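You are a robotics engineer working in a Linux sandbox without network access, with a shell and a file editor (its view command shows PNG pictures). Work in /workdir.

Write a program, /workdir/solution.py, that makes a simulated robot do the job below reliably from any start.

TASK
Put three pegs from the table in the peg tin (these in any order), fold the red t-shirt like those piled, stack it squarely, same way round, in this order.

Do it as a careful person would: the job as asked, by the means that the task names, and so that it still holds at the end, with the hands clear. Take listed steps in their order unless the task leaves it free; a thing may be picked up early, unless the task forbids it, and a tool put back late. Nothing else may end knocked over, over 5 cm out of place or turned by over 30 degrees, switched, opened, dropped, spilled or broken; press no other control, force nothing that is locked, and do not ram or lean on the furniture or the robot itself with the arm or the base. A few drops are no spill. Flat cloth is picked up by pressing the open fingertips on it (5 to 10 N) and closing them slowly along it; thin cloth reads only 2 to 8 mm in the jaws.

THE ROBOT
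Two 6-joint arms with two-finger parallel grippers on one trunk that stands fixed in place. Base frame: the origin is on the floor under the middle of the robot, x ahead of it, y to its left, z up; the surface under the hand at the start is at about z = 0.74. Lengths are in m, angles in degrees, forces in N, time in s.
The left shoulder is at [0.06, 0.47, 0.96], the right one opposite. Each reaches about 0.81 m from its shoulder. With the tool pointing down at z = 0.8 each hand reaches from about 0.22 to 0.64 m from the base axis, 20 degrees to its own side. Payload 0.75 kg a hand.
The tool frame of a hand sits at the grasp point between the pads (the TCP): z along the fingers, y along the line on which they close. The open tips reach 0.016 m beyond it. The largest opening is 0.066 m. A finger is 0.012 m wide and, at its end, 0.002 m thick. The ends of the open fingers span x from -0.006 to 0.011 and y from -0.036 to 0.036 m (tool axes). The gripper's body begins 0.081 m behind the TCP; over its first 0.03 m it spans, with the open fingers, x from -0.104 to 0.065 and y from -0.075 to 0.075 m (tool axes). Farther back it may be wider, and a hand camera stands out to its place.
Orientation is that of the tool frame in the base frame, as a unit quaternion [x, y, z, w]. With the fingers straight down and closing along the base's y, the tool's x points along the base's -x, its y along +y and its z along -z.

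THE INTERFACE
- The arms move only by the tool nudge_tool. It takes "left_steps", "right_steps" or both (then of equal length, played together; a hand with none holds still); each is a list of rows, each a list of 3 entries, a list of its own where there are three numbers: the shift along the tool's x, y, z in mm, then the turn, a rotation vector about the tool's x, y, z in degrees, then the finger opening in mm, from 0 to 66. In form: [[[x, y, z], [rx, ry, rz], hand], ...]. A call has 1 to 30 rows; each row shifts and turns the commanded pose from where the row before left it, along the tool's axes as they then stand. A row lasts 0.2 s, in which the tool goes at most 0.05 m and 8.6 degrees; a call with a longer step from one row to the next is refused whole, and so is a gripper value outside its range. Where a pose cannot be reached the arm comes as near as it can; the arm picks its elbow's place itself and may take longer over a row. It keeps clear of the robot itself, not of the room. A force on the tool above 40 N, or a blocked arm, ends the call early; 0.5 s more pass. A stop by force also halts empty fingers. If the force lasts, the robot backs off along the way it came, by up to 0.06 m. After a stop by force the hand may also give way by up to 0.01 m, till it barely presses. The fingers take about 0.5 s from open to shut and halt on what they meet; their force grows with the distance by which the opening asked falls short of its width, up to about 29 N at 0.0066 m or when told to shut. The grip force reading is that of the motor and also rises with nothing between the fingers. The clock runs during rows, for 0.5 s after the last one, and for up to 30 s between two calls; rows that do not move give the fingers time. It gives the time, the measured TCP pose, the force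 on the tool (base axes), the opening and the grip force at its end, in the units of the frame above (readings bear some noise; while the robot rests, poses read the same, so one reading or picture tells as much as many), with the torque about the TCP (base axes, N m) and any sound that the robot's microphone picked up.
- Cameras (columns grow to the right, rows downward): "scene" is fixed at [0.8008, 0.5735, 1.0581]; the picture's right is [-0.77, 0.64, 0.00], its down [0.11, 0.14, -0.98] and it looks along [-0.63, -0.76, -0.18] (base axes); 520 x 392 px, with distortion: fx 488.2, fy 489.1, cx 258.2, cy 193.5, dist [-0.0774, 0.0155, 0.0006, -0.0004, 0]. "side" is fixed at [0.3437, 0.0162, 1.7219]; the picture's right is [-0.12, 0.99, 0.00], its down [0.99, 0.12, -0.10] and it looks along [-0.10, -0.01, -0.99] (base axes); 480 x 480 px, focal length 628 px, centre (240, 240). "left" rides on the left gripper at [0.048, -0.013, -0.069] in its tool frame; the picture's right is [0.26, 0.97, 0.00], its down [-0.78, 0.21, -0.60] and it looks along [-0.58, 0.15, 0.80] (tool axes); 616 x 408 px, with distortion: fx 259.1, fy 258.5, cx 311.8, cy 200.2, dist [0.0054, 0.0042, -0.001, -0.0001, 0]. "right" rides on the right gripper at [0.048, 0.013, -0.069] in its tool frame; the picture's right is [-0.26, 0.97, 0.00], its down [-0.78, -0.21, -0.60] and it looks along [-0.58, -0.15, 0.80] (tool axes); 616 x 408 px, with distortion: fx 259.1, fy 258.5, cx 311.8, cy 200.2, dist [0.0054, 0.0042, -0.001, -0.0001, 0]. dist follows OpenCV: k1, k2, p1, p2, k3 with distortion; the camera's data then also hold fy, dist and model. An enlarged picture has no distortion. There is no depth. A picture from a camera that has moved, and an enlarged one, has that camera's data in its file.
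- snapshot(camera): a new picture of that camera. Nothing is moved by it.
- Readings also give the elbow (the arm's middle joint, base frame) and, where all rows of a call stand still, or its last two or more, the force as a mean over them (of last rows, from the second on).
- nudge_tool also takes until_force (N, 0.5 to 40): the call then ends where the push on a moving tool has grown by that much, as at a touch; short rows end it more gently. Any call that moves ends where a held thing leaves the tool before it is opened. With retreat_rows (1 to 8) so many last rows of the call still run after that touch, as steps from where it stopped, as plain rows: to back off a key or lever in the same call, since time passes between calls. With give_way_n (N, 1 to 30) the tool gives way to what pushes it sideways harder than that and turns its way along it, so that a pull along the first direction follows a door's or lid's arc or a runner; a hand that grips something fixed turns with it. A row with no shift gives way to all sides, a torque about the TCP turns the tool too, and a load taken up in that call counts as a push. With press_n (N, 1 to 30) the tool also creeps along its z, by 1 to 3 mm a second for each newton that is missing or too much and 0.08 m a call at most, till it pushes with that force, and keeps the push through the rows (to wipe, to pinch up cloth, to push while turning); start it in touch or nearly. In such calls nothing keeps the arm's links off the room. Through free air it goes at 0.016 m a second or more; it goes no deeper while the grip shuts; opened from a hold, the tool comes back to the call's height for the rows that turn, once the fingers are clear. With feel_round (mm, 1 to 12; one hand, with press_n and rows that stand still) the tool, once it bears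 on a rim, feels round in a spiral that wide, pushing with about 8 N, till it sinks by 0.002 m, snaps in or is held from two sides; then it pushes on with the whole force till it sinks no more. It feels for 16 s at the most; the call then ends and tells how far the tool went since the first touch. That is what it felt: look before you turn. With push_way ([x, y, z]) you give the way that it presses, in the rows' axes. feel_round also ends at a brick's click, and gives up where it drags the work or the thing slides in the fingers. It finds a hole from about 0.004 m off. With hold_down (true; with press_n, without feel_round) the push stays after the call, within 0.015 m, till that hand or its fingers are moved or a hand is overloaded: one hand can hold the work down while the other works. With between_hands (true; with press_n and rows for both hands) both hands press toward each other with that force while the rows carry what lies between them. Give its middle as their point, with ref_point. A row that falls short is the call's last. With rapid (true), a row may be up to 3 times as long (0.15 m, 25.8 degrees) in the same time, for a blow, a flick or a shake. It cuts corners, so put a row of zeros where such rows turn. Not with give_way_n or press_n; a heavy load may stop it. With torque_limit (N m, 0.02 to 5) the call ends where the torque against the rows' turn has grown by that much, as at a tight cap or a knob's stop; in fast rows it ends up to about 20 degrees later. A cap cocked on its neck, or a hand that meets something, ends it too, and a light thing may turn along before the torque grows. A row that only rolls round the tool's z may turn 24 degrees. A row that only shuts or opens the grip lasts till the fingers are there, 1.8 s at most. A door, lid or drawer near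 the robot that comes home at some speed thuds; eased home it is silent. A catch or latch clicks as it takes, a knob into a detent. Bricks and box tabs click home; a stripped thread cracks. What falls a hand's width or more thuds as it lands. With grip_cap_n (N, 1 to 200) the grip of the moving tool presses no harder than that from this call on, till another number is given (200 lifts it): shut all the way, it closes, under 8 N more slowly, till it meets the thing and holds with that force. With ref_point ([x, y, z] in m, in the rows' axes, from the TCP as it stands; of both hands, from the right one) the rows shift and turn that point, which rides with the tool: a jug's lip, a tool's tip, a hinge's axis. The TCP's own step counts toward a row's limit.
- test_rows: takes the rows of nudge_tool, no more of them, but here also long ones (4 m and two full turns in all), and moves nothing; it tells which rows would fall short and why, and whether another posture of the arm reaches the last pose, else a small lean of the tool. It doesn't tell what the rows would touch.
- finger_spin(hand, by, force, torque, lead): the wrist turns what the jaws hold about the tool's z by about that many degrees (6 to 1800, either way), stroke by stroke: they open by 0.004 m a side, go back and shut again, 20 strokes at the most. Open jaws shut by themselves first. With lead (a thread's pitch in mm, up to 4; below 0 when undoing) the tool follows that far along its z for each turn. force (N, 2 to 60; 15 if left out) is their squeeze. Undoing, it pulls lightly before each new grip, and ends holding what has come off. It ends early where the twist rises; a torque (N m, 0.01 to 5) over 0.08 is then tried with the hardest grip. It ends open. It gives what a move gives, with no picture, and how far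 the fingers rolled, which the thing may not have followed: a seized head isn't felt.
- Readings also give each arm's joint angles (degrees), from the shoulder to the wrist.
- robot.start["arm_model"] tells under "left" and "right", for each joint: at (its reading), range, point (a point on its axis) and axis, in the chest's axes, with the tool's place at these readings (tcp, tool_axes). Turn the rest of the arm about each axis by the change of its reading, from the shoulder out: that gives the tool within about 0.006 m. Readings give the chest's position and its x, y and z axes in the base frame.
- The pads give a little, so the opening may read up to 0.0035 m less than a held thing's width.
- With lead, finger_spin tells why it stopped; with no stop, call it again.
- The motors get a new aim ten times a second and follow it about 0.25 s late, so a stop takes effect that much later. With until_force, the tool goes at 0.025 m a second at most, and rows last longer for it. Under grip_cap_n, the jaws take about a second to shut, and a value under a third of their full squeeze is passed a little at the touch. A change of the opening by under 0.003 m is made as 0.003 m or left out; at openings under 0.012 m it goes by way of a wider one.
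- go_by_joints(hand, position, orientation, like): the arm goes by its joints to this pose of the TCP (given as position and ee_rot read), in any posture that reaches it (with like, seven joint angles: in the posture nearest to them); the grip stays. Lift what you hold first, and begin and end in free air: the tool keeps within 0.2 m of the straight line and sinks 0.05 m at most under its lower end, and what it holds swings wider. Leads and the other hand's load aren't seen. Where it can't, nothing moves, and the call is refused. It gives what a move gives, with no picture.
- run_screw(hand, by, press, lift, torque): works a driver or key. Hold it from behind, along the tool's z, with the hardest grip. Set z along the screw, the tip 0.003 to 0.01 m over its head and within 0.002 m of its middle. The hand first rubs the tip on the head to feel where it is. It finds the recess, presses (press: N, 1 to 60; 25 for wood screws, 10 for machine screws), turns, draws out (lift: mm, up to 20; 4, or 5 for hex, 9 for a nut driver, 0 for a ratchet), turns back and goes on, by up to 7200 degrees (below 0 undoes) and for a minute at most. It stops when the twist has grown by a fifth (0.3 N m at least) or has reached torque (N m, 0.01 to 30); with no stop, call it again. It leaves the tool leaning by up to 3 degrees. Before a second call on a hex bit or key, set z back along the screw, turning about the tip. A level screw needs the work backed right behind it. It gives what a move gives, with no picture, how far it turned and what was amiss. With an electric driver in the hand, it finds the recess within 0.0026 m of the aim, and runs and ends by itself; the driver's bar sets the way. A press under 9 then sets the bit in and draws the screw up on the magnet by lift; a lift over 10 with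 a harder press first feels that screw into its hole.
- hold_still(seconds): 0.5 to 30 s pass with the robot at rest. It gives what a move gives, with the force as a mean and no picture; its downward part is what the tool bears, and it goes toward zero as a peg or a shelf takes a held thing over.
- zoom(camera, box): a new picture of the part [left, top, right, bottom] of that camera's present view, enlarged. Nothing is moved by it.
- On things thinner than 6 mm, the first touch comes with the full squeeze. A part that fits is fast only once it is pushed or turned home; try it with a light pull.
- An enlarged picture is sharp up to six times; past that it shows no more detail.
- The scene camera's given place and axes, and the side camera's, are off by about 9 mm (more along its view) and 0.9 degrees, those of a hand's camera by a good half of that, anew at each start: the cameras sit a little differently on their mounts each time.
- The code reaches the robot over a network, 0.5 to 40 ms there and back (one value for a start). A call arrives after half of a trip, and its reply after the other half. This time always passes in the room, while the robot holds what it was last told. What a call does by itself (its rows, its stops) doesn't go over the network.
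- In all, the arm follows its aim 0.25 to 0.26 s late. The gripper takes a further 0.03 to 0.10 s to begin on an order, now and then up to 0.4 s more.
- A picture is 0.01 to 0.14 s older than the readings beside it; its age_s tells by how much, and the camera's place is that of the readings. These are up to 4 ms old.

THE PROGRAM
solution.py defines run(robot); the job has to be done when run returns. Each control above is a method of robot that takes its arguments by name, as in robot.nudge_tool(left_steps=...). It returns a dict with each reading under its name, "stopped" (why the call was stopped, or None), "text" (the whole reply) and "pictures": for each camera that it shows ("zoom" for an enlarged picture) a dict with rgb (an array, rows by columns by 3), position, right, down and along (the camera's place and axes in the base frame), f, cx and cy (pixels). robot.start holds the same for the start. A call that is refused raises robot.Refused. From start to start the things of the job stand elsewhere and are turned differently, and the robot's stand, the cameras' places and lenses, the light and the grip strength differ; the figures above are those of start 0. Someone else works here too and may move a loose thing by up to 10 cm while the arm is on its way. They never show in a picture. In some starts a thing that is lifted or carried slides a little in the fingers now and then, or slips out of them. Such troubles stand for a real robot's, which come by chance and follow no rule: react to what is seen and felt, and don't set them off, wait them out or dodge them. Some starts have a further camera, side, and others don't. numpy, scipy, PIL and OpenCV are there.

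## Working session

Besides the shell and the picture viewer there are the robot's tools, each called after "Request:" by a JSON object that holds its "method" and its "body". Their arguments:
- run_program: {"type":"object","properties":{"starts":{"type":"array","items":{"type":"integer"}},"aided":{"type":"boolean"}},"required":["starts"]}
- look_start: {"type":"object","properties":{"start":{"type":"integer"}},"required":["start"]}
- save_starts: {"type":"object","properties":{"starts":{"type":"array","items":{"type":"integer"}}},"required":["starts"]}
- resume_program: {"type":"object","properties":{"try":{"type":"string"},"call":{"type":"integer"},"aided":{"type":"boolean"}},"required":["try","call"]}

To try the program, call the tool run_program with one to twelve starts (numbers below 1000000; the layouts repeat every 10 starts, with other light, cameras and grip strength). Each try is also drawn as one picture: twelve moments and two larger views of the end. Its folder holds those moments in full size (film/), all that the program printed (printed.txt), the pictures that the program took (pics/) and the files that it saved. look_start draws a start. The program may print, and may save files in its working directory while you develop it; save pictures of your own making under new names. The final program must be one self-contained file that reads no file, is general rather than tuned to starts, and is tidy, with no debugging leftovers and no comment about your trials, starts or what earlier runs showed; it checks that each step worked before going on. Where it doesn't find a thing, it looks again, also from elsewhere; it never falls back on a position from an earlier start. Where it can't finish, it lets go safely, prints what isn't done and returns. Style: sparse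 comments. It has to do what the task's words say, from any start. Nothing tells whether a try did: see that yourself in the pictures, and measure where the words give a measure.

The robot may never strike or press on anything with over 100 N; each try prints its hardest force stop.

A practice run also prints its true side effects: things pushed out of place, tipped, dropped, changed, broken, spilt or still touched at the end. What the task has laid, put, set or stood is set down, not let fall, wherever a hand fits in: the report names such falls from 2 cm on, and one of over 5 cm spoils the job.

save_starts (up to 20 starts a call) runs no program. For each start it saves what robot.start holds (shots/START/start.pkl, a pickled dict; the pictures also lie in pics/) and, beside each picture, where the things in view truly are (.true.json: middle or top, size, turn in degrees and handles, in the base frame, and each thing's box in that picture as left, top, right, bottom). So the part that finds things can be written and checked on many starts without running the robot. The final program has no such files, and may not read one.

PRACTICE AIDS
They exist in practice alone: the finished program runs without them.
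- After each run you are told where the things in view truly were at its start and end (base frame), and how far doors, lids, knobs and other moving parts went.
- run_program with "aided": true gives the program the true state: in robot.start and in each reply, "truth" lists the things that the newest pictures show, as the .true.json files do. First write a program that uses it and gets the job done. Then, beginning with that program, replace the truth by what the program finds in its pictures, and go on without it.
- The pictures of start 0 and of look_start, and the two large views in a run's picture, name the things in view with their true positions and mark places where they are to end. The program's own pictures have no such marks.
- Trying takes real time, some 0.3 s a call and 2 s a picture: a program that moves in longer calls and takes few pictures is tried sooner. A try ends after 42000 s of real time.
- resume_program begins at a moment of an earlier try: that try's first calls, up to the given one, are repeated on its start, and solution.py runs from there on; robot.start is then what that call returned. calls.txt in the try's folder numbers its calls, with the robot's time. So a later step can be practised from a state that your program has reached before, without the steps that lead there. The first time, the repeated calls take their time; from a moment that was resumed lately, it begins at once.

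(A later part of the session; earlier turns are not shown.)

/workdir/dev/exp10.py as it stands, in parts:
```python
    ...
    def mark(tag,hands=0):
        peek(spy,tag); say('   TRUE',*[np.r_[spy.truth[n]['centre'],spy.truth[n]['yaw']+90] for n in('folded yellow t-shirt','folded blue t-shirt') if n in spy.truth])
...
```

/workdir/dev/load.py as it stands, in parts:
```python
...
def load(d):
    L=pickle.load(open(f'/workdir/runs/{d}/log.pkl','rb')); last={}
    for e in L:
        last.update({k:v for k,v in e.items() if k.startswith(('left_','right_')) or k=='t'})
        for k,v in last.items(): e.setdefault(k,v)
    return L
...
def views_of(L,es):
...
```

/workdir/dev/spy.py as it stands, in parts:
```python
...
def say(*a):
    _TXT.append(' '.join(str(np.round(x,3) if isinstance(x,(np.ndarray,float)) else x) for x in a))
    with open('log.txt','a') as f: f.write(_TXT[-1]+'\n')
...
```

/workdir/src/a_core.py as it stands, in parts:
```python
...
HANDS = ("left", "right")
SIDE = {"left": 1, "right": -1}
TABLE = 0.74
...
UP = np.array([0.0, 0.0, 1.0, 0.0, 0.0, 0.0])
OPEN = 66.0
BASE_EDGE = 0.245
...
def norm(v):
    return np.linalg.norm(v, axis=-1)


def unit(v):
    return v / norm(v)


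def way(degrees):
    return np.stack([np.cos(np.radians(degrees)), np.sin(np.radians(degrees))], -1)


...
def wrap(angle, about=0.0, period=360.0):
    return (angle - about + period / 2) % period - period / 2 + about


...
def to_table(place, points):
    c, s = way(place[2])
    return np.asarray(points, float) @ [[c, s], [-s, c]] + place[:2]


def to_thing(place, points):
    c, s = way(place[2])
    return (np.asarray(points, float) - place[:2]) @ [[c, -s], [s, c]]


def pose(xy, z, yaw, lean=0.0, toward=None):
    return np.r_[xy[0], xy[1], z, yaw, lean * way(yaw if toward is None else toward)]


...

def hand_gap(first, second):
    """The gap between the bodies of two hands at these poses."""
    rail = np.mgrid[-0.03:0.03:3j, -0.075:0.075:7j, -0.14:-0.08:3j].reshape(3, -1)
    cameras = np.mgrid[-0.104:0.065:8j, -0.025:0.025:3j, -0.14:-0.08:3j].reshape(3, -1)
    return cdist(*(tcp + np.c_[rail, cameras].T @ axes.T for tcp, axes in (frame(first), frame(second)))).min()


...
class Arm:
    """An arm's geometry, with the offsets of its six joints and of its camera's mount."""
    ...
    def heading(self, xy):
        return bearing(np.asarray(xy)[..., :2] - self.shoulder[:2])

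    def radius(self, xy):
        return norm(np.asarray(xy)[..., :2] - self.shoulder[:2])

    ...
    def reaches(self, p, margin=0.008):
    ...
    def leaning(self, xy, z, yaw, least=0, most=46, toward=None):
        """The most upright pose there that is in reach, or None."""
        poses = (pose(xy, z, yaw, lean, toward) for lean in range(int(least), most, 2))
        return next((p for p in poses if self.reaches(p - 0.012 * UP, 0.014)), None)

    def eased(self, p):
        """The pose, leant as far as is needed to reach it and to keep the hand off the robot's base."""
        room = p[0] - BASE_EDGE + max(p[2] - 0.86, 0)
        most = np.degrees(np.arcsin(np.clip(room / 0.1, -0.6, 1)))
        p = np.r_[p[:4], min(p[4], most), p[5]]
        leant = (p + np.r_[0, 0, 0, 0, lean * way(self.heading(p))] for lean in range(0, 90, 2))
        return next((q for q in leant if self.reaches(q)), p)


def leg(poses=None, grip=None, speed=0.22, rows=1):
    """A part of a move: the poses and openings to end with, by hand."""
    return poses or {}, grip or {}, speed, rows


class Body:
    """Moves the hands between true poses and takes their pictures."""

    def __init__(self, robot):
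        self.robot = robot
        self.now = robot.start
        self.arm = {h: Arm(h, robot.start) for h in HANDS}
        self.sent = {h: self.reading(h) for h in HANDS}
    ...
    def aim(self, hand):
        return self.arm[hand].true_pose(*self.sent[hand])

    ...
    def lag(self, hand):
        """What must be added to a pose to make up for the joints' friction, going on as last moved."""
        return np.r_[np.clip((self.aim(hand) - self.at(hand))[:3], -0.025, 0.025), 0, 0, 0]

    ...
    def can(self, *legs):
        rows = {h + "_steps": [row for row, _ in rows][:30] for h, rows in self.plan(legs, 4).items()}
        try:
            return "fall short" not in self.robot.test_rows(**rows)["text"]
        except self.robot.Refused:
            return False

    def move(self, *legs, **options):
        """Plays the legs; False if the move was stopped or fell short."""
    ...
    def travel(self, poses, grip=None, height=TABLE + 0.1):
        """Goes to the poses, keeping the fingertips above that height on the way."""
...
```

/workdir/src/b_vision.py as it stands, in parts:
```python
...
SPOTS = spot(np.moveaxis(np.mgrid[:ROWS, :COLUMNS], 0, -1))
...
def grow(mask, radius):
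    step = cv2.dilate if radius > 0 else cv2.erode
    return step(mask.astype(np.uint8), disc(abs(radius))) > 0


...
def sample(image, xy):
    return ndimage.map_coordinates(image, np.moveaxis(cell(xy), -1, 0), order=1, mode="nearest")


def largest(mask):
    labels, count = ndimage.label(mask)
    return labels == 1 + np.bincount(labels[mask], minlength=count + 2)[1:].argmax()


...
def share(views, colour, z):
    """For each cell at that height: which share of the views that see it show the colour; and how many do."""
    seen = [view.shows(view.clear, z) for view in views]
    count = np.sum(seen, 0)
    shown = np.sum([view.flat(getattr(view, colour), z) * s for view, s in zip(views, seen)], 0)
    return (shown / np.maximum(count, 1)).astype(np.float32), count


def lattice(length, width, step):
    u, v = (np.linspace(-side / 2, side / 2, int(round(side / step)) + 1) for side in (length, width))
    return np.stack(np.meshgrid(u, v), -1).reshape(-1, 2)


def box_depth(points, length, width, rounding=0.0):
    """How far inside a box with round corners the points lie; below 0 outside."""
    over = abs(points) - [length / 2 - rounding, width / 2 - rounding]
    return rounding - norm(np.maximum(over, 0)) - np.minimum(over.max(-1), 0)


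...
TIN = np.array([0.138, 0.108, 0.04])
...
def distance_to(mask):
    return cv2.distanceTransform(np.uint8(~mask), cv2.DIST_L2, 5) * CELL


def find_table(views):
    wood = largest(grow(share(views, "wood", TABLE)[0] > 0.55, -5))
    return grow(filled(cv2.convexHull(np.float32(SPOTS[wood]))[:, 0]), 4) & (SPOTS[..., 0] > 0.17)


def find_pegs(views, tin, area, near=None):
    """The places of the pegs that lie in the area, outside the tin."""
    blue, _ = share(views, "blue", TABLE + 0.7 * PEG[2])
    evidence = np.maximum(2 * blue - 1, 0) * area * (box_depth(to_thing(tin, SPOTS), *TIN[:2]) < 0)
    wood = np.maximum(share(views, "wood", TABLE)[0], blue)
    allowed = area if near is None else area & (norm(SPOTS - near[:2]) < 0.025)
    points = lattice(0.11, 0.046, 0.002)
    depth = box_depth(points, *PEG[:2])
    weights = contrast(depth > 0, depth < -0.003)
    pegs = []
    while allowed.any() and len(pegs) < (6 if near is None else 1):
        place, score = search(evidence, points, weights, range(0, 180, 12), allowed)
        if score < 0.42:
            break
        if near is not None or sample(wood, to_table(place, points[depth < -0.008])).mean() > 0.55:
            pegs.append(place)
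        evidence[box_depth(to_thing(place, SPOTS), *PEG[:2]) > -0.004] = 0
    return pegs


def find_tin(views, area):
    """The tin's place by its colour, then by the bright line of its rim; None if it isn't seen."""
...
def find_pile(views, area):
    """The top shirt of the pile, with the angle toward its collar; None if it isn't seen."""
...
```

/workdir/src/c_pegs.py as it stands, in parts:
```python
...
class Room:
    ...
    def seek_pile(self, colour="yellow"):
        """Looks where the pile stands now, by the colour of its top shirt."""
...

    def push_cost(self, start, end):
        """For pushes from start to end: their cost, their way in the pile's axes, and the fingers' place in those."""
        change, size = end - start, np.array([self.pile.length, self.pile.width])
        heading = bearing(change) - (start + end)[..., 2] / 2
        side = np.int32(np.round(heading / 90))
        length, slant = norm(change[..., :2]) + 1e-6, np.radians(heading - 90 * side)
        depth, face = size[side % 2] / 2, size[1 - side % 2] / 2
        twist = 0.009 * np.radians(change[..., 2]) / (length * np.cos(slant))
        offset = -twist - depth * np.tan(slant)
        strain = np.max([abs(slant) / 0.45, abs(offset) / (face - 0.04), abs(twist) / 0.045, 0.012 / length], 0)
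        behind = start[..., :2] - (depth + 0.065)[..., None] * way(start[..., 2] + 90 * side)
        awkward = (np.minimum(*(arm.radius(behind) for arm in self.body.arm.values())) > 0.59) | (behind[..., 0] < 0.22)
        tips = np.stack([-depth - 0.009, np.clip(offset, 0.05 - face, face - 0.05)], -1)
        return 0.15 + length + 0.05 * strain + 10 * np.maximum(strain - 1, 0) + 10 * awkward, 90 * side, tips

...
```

```bash
cd /workdir
python - <<'E'
import re
p='/workdir/src/b_vision.py'; s=open(p).read()
old=s[s.index('def find_table'):s.index('def find_pegs')]
new='''def find_table(views):
    wood = largest(grow(share(views, "wood", TABLE)[0] > 0.55, -5))
    table = np.ones_like(wood)
    for axis in (0, 1):
        lines = np.ma.array(SPOTS[..., axis], mask=~wood)
        low, high = np.ma.median(lines.min(axis)), np.ma.median(lines.max(axis))
        table &= (SPOTS[..., axis] > low - 0.014) & (SPOTS[..., axis] < high + 0.014)
    return table


'''
open(p,'w').write(s.replace(old,new))

p='/workdir/src/a_core.py'; s=open(p).read()
old=s[s.index('    def eased'):s.index('def leg(')]
new='''    def eased(self, p):
        """The pose, leant as far as is needed to reach it and to keep the hand off the robot's base."""
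        p = np.r_[p[:4], min(p[4], base_lean(p)), p[5]]
        leant = (p + np.r_[0, 0, 0, 0, lean * way(self.heading(p))] for lean in range(0, 90, 2))
        return next((q for q in leant if self.reaches(q)), p)

    def stance(self, wish, slack=0):
        """The pose in reach that is most like the one wished for, with the fingertips nearly level."""
        turn, ahead, aside = np.mgrid[-slack:slack + 1:10, -48:49:3, -30:31:3].reshape(3, -1)
        yaw = wish[3] + turn
        lean = ahead[:, None] * way(yaw) + aside[:, None] * way(yaw + 90)
        poses = np.c_[np.tile(wish[:3], (len(yaw), 1)), yaw, lean]
        wrists = wish[:2] - 0.2 * np.radians(lean)
        for k in np.argsort(0.4 * abs(turn) + norm(lean - wish[4:]) + 1.5 * abs(aside), kind="stable"):
            if (self.radius(wrists[k]) < self.upper + self.fore + 0.01 and lean[k, 0] <= base_lean(poses[k])
                    and self.reaches(poses[k] - 0.01 * UP, 0.012)):
                return poses[k]
        return self.eased(wish)


'''
s=s.replace(old,new)
s=s.replace('''def hand_gap(first''','''def base_lean(p):
    """How far ahead a hand may lean at that pose before its body meets the robot's base."""
    room = p[0] - BASE_EDGE - 0.025 * abs(way(p[3])[1]) + max(p[2] - 0.86, 0)
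    return np.degrees(np.arcsin(np.clip(room / 0.1, -0.6, 1)))


def hand_gap(first''')
open(p,'w').write(s)

p='/workdir/src/c_pegs.py'; s=open(p).read()
s=s[:s.index('    def push_cost')]+'''    def pushes(self, places, step):
        """Pushes from the places, as rows of side, length and turn; where each ends; and its cost."""
        strokes = np.mgrid[0:360:90, step:0.37:step, -24:25:4].reshape(3, -1).T
        side, length, turn = strokes[abs(strokes[:, 2]) <= 220 * strokes[:, 1]].T
        xy, angle = places[..., None, :2], places[..., None, 2]
        ends = np.concatenate([xy + length[:, None] * way(angle + side + turn / 2), (angle + turn)[..., None]], -1)
        depth = np.where(side % 180, self.pile.width, self.pile.length) / 2
        behind = xy - (depth + 0.03)[:, None] * way(angle + side)
        awkward = ((np.minimum(*(arm.radius(behind) for arm in self.body.arm.values())) > 0.59)
                   | (behind[..., 0] < BASE_EDGE) | (ends[..., 0] < BASE_EDGE + 0.4 * self.pile.length))
        return np.c_[side, length, turn], ends, 0.2 + length + 0.0003 * abs(turn) / length + 10 * awkward

    def push_poses(self, stroke, room):
        """A hand and its poses for that push, the first just short of the pile; None if neither can."""
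        pile, (side, length, turn) = self.pile, stroke
        tips = np.array([-(pile.width if side % 180 else pile.length) / 2 - 0.009, -0.009 * np.radians(turn) / length])
        places = [np.r_[pile.place[:2] + t * length * way(pile.place[2] + side + t * turn / 2),
                        pile.place[2] + side + t * turn] for t in np.linspace(0, 1, 7)]
        taken = np.r_[to_thing([0, 0, side], lattice(pile.length, pile.width, 0.03)),
                      lattice(0.03, 0.08, 0.015) + tips - [0.025, 0]]
        gaps = [sample(room, to_table(place, taken)).min() for place in places]
        if gaps[0] <= 0 or min(gaps) < min(0.008, gaps[0] - 0.002):
            return None
        route = [np.r_[to_table(place, tips - [0.02 * (k == 0), 0]), place[2]] for k, place in enumerate(places)]
        for lean in (22, 16, 28, 34, 10, 5, 0):
            for hand in HANDS[::-1]:
                arm = self.body.arm[hand]
                for roll in (0, 180):
                    roll = wrap(route[0][2] + roll, arm.heading(route[0])) - route[0][2]
                    poses = [pose(p, TABLE + 0.009, p[2] + roll, lean, p[2]) for p in route]
                    if all(arm.reaches(p) and p[4] <= base_lean(p) for p in poses):
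                        return hand, poses
        return None

    def plan_push(self, goal, tolerance, room):
        """The first of one or two pushes that bring the pile nearer the goal: its end, hand and poses."""
        def miss(places):
            return 0.25 * np.maximum(norm((places - goal) / tolerance) - 0.6, 0)

        strokes, ends, cost = self.pushes(self.pile.place, 0.01)
        strokes, ends, cost = strokes[cost < 5], ends[cost < 5], cost[cost < 5]
        _, later, more = self.pushes(ends, 0.02)
        cost += np.minimum(miss(ends), (more + miss(later)).min(1))
        for k in np.argsort(cost)[:150]:
            push = cost[k] < miss(self.pile.place) and self.push_poses(strokes[k], room)
            if push:
                return ends[k], *push
        return None

    def slide_pile(self, goal, tolerance, colour="yellow", taken=False):
        """Pushes the pile to the goal with open fingertips; gives how many tolerances off it is left."""
        body, pile = self.body, self.pile
        room = distance_to(taken | (box_depth(to_thing(self.tin, SPOTS), *TIN[:2]) > 0))
        for _ in range(5):
            say('PILE', pile.place, 'goal', goal, 'miss', norm((pile.place - goal) / tolerance))
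            push = self.plan_push(goal, tolerance, room)
            if push is None:
                break
            end, hand, poses = push
            say('PUSH', hand, end, poses[0], poses[-1])
            other = HANDS[hand == "left"]
            body.travel({hand: poses[0] + 0.02 * UP, other: pose((0.3, 0.3 * SIDE[other]), 1.05, 0)},
                        {hand: OPEN}, TABLE + 0.12)
            body.move(leg({hand: poses[0] + body.lag(hand)}, speed=0.08))
            for part in (poses[1:2], poses[2:4], poses[4:]):
                if not body.move(*[leg({hand: p + body.lag(hand)}, speed=0.1) for p in part]):
                    break
            here, back = body.aim(hand), np.r_[-0.02 * unit((poses[-1] - poses[-2])[:2]), 0.01, 0, 0, 0]
            body.move(leg({hand: here + back}, speed=0.1), leg({hand: here + 2 * back + 0.09 * UP}))
            pile.place = end
            self.seek_pile(colour)
            mark('pushed')
        return norm((pile.place - goal) / tolerance)
'''
open(p,'w').write(s)
E
cat > tmp/v1.py <<'E'
exec(open('/workdir/dev/load.py').read())
for d in [f'009_start{s}' for s in range(12)]:
    L=load(d)
    es=[e for e in L if e['call']=='snapshot' and 'survey' in e['who']]
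    off=[e for e in L if 'look_from' in e['who']][0]['offsets']
    for e in es: e['offsets']=off
    V=views_of(L,es); t=find_table(V); tin=find_tin(V,t); pile=find_pile(V,t)
    print(d,SPOTS[t].min(0).round(3),SPOTS[t].max(0).round(3),len(find_pegs(V,tin,t&~grow(pile.mask,9))),pile.place.round(3),round(pile.length,3),round(pile.width,3))
a=Arm('left',L[0])
for x in (.2,.23,.26,.3,.4):
    print(x,[(z,None if (p:=a.leaning((x,.15),z,-35,0,90)) is None else round(norm(p[4:]))) for z in (1.1,1.15,1.2,1.24)])
E
python tmp/v1.py
```

```text
009_start0 [ 0.222 -0.798] [0.92 0.37] 3 [ 0.382 -0.446  3.576] 0.22 0.184
009_start1 [ 0.174 -0.798] [0.92  0.318] 3 [ 0.427 -0.458 -2.49 ] 0.22 0.182
009_start2 [ 0.182 -0.798] [0.92  0.314] 3 [ 0.383 -0.49  28.142] 0.222 0.184
009_start3 [ 0.222 -0.798] [0.92  0.362] 3 [ 0.415 -0.397 -4.185] 0.221 0.182
009_start4 [ 0.214 -0.798] [0.92  0.362] 3 [  0.483  -0.377 -12.011] 0.22 0.182
009_start5 [ 0.214 -0.798] [0.92  0.364] 3 [ 0.397 -0.427 14.931] 0.221 0.184
009_start6 [ 0.22  -0.798] [0.92  0.268] 3 [ 0.465 -0.546 11.575] 0.222 0.185
009_start7 [ 0.168 -0.788] [0.92  0.408] 3 [ 0.365 -0.388 11.889] 0.222 0.184
009_start8 [ 0.21  -0.798] [0.92  0.364] 3 [ 0.455 -0.405 20.41 ] 0.223 0.183
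009_start9 [ 0.17  -0.778] [0.92 0.42] 3 [ 0.381 -0.339 17.745] 0.22 0.183
009_start10 [ 0.22  -0.798] [0.92  0.368] 3 [ 0.381 -0.445  2.386] 0.22 0.183
009_start11 [ 0.174 -0.798] [0.92  0.316] 3 [ 0.428 -0.458 -3.366] 0.22 0.183
0.2 [(1.1, 0), (1.15, 0), (1.2, 0), (1.24, 10)]
0.23 [(1.1, 0), (1.15, 0), (1.2, 0), (1.24, 10)]
0.26 [(1.1, 0), (1.15, 0), (1.2, 2), (1.24, 12)]
0.3 [(1.1, 0), (1.15, 0), (1.2, 4), (1.24, 16)]
0.4 [(1.1, 0), (1.15, 8), (1.2, 20), (1.24, 28)]
```

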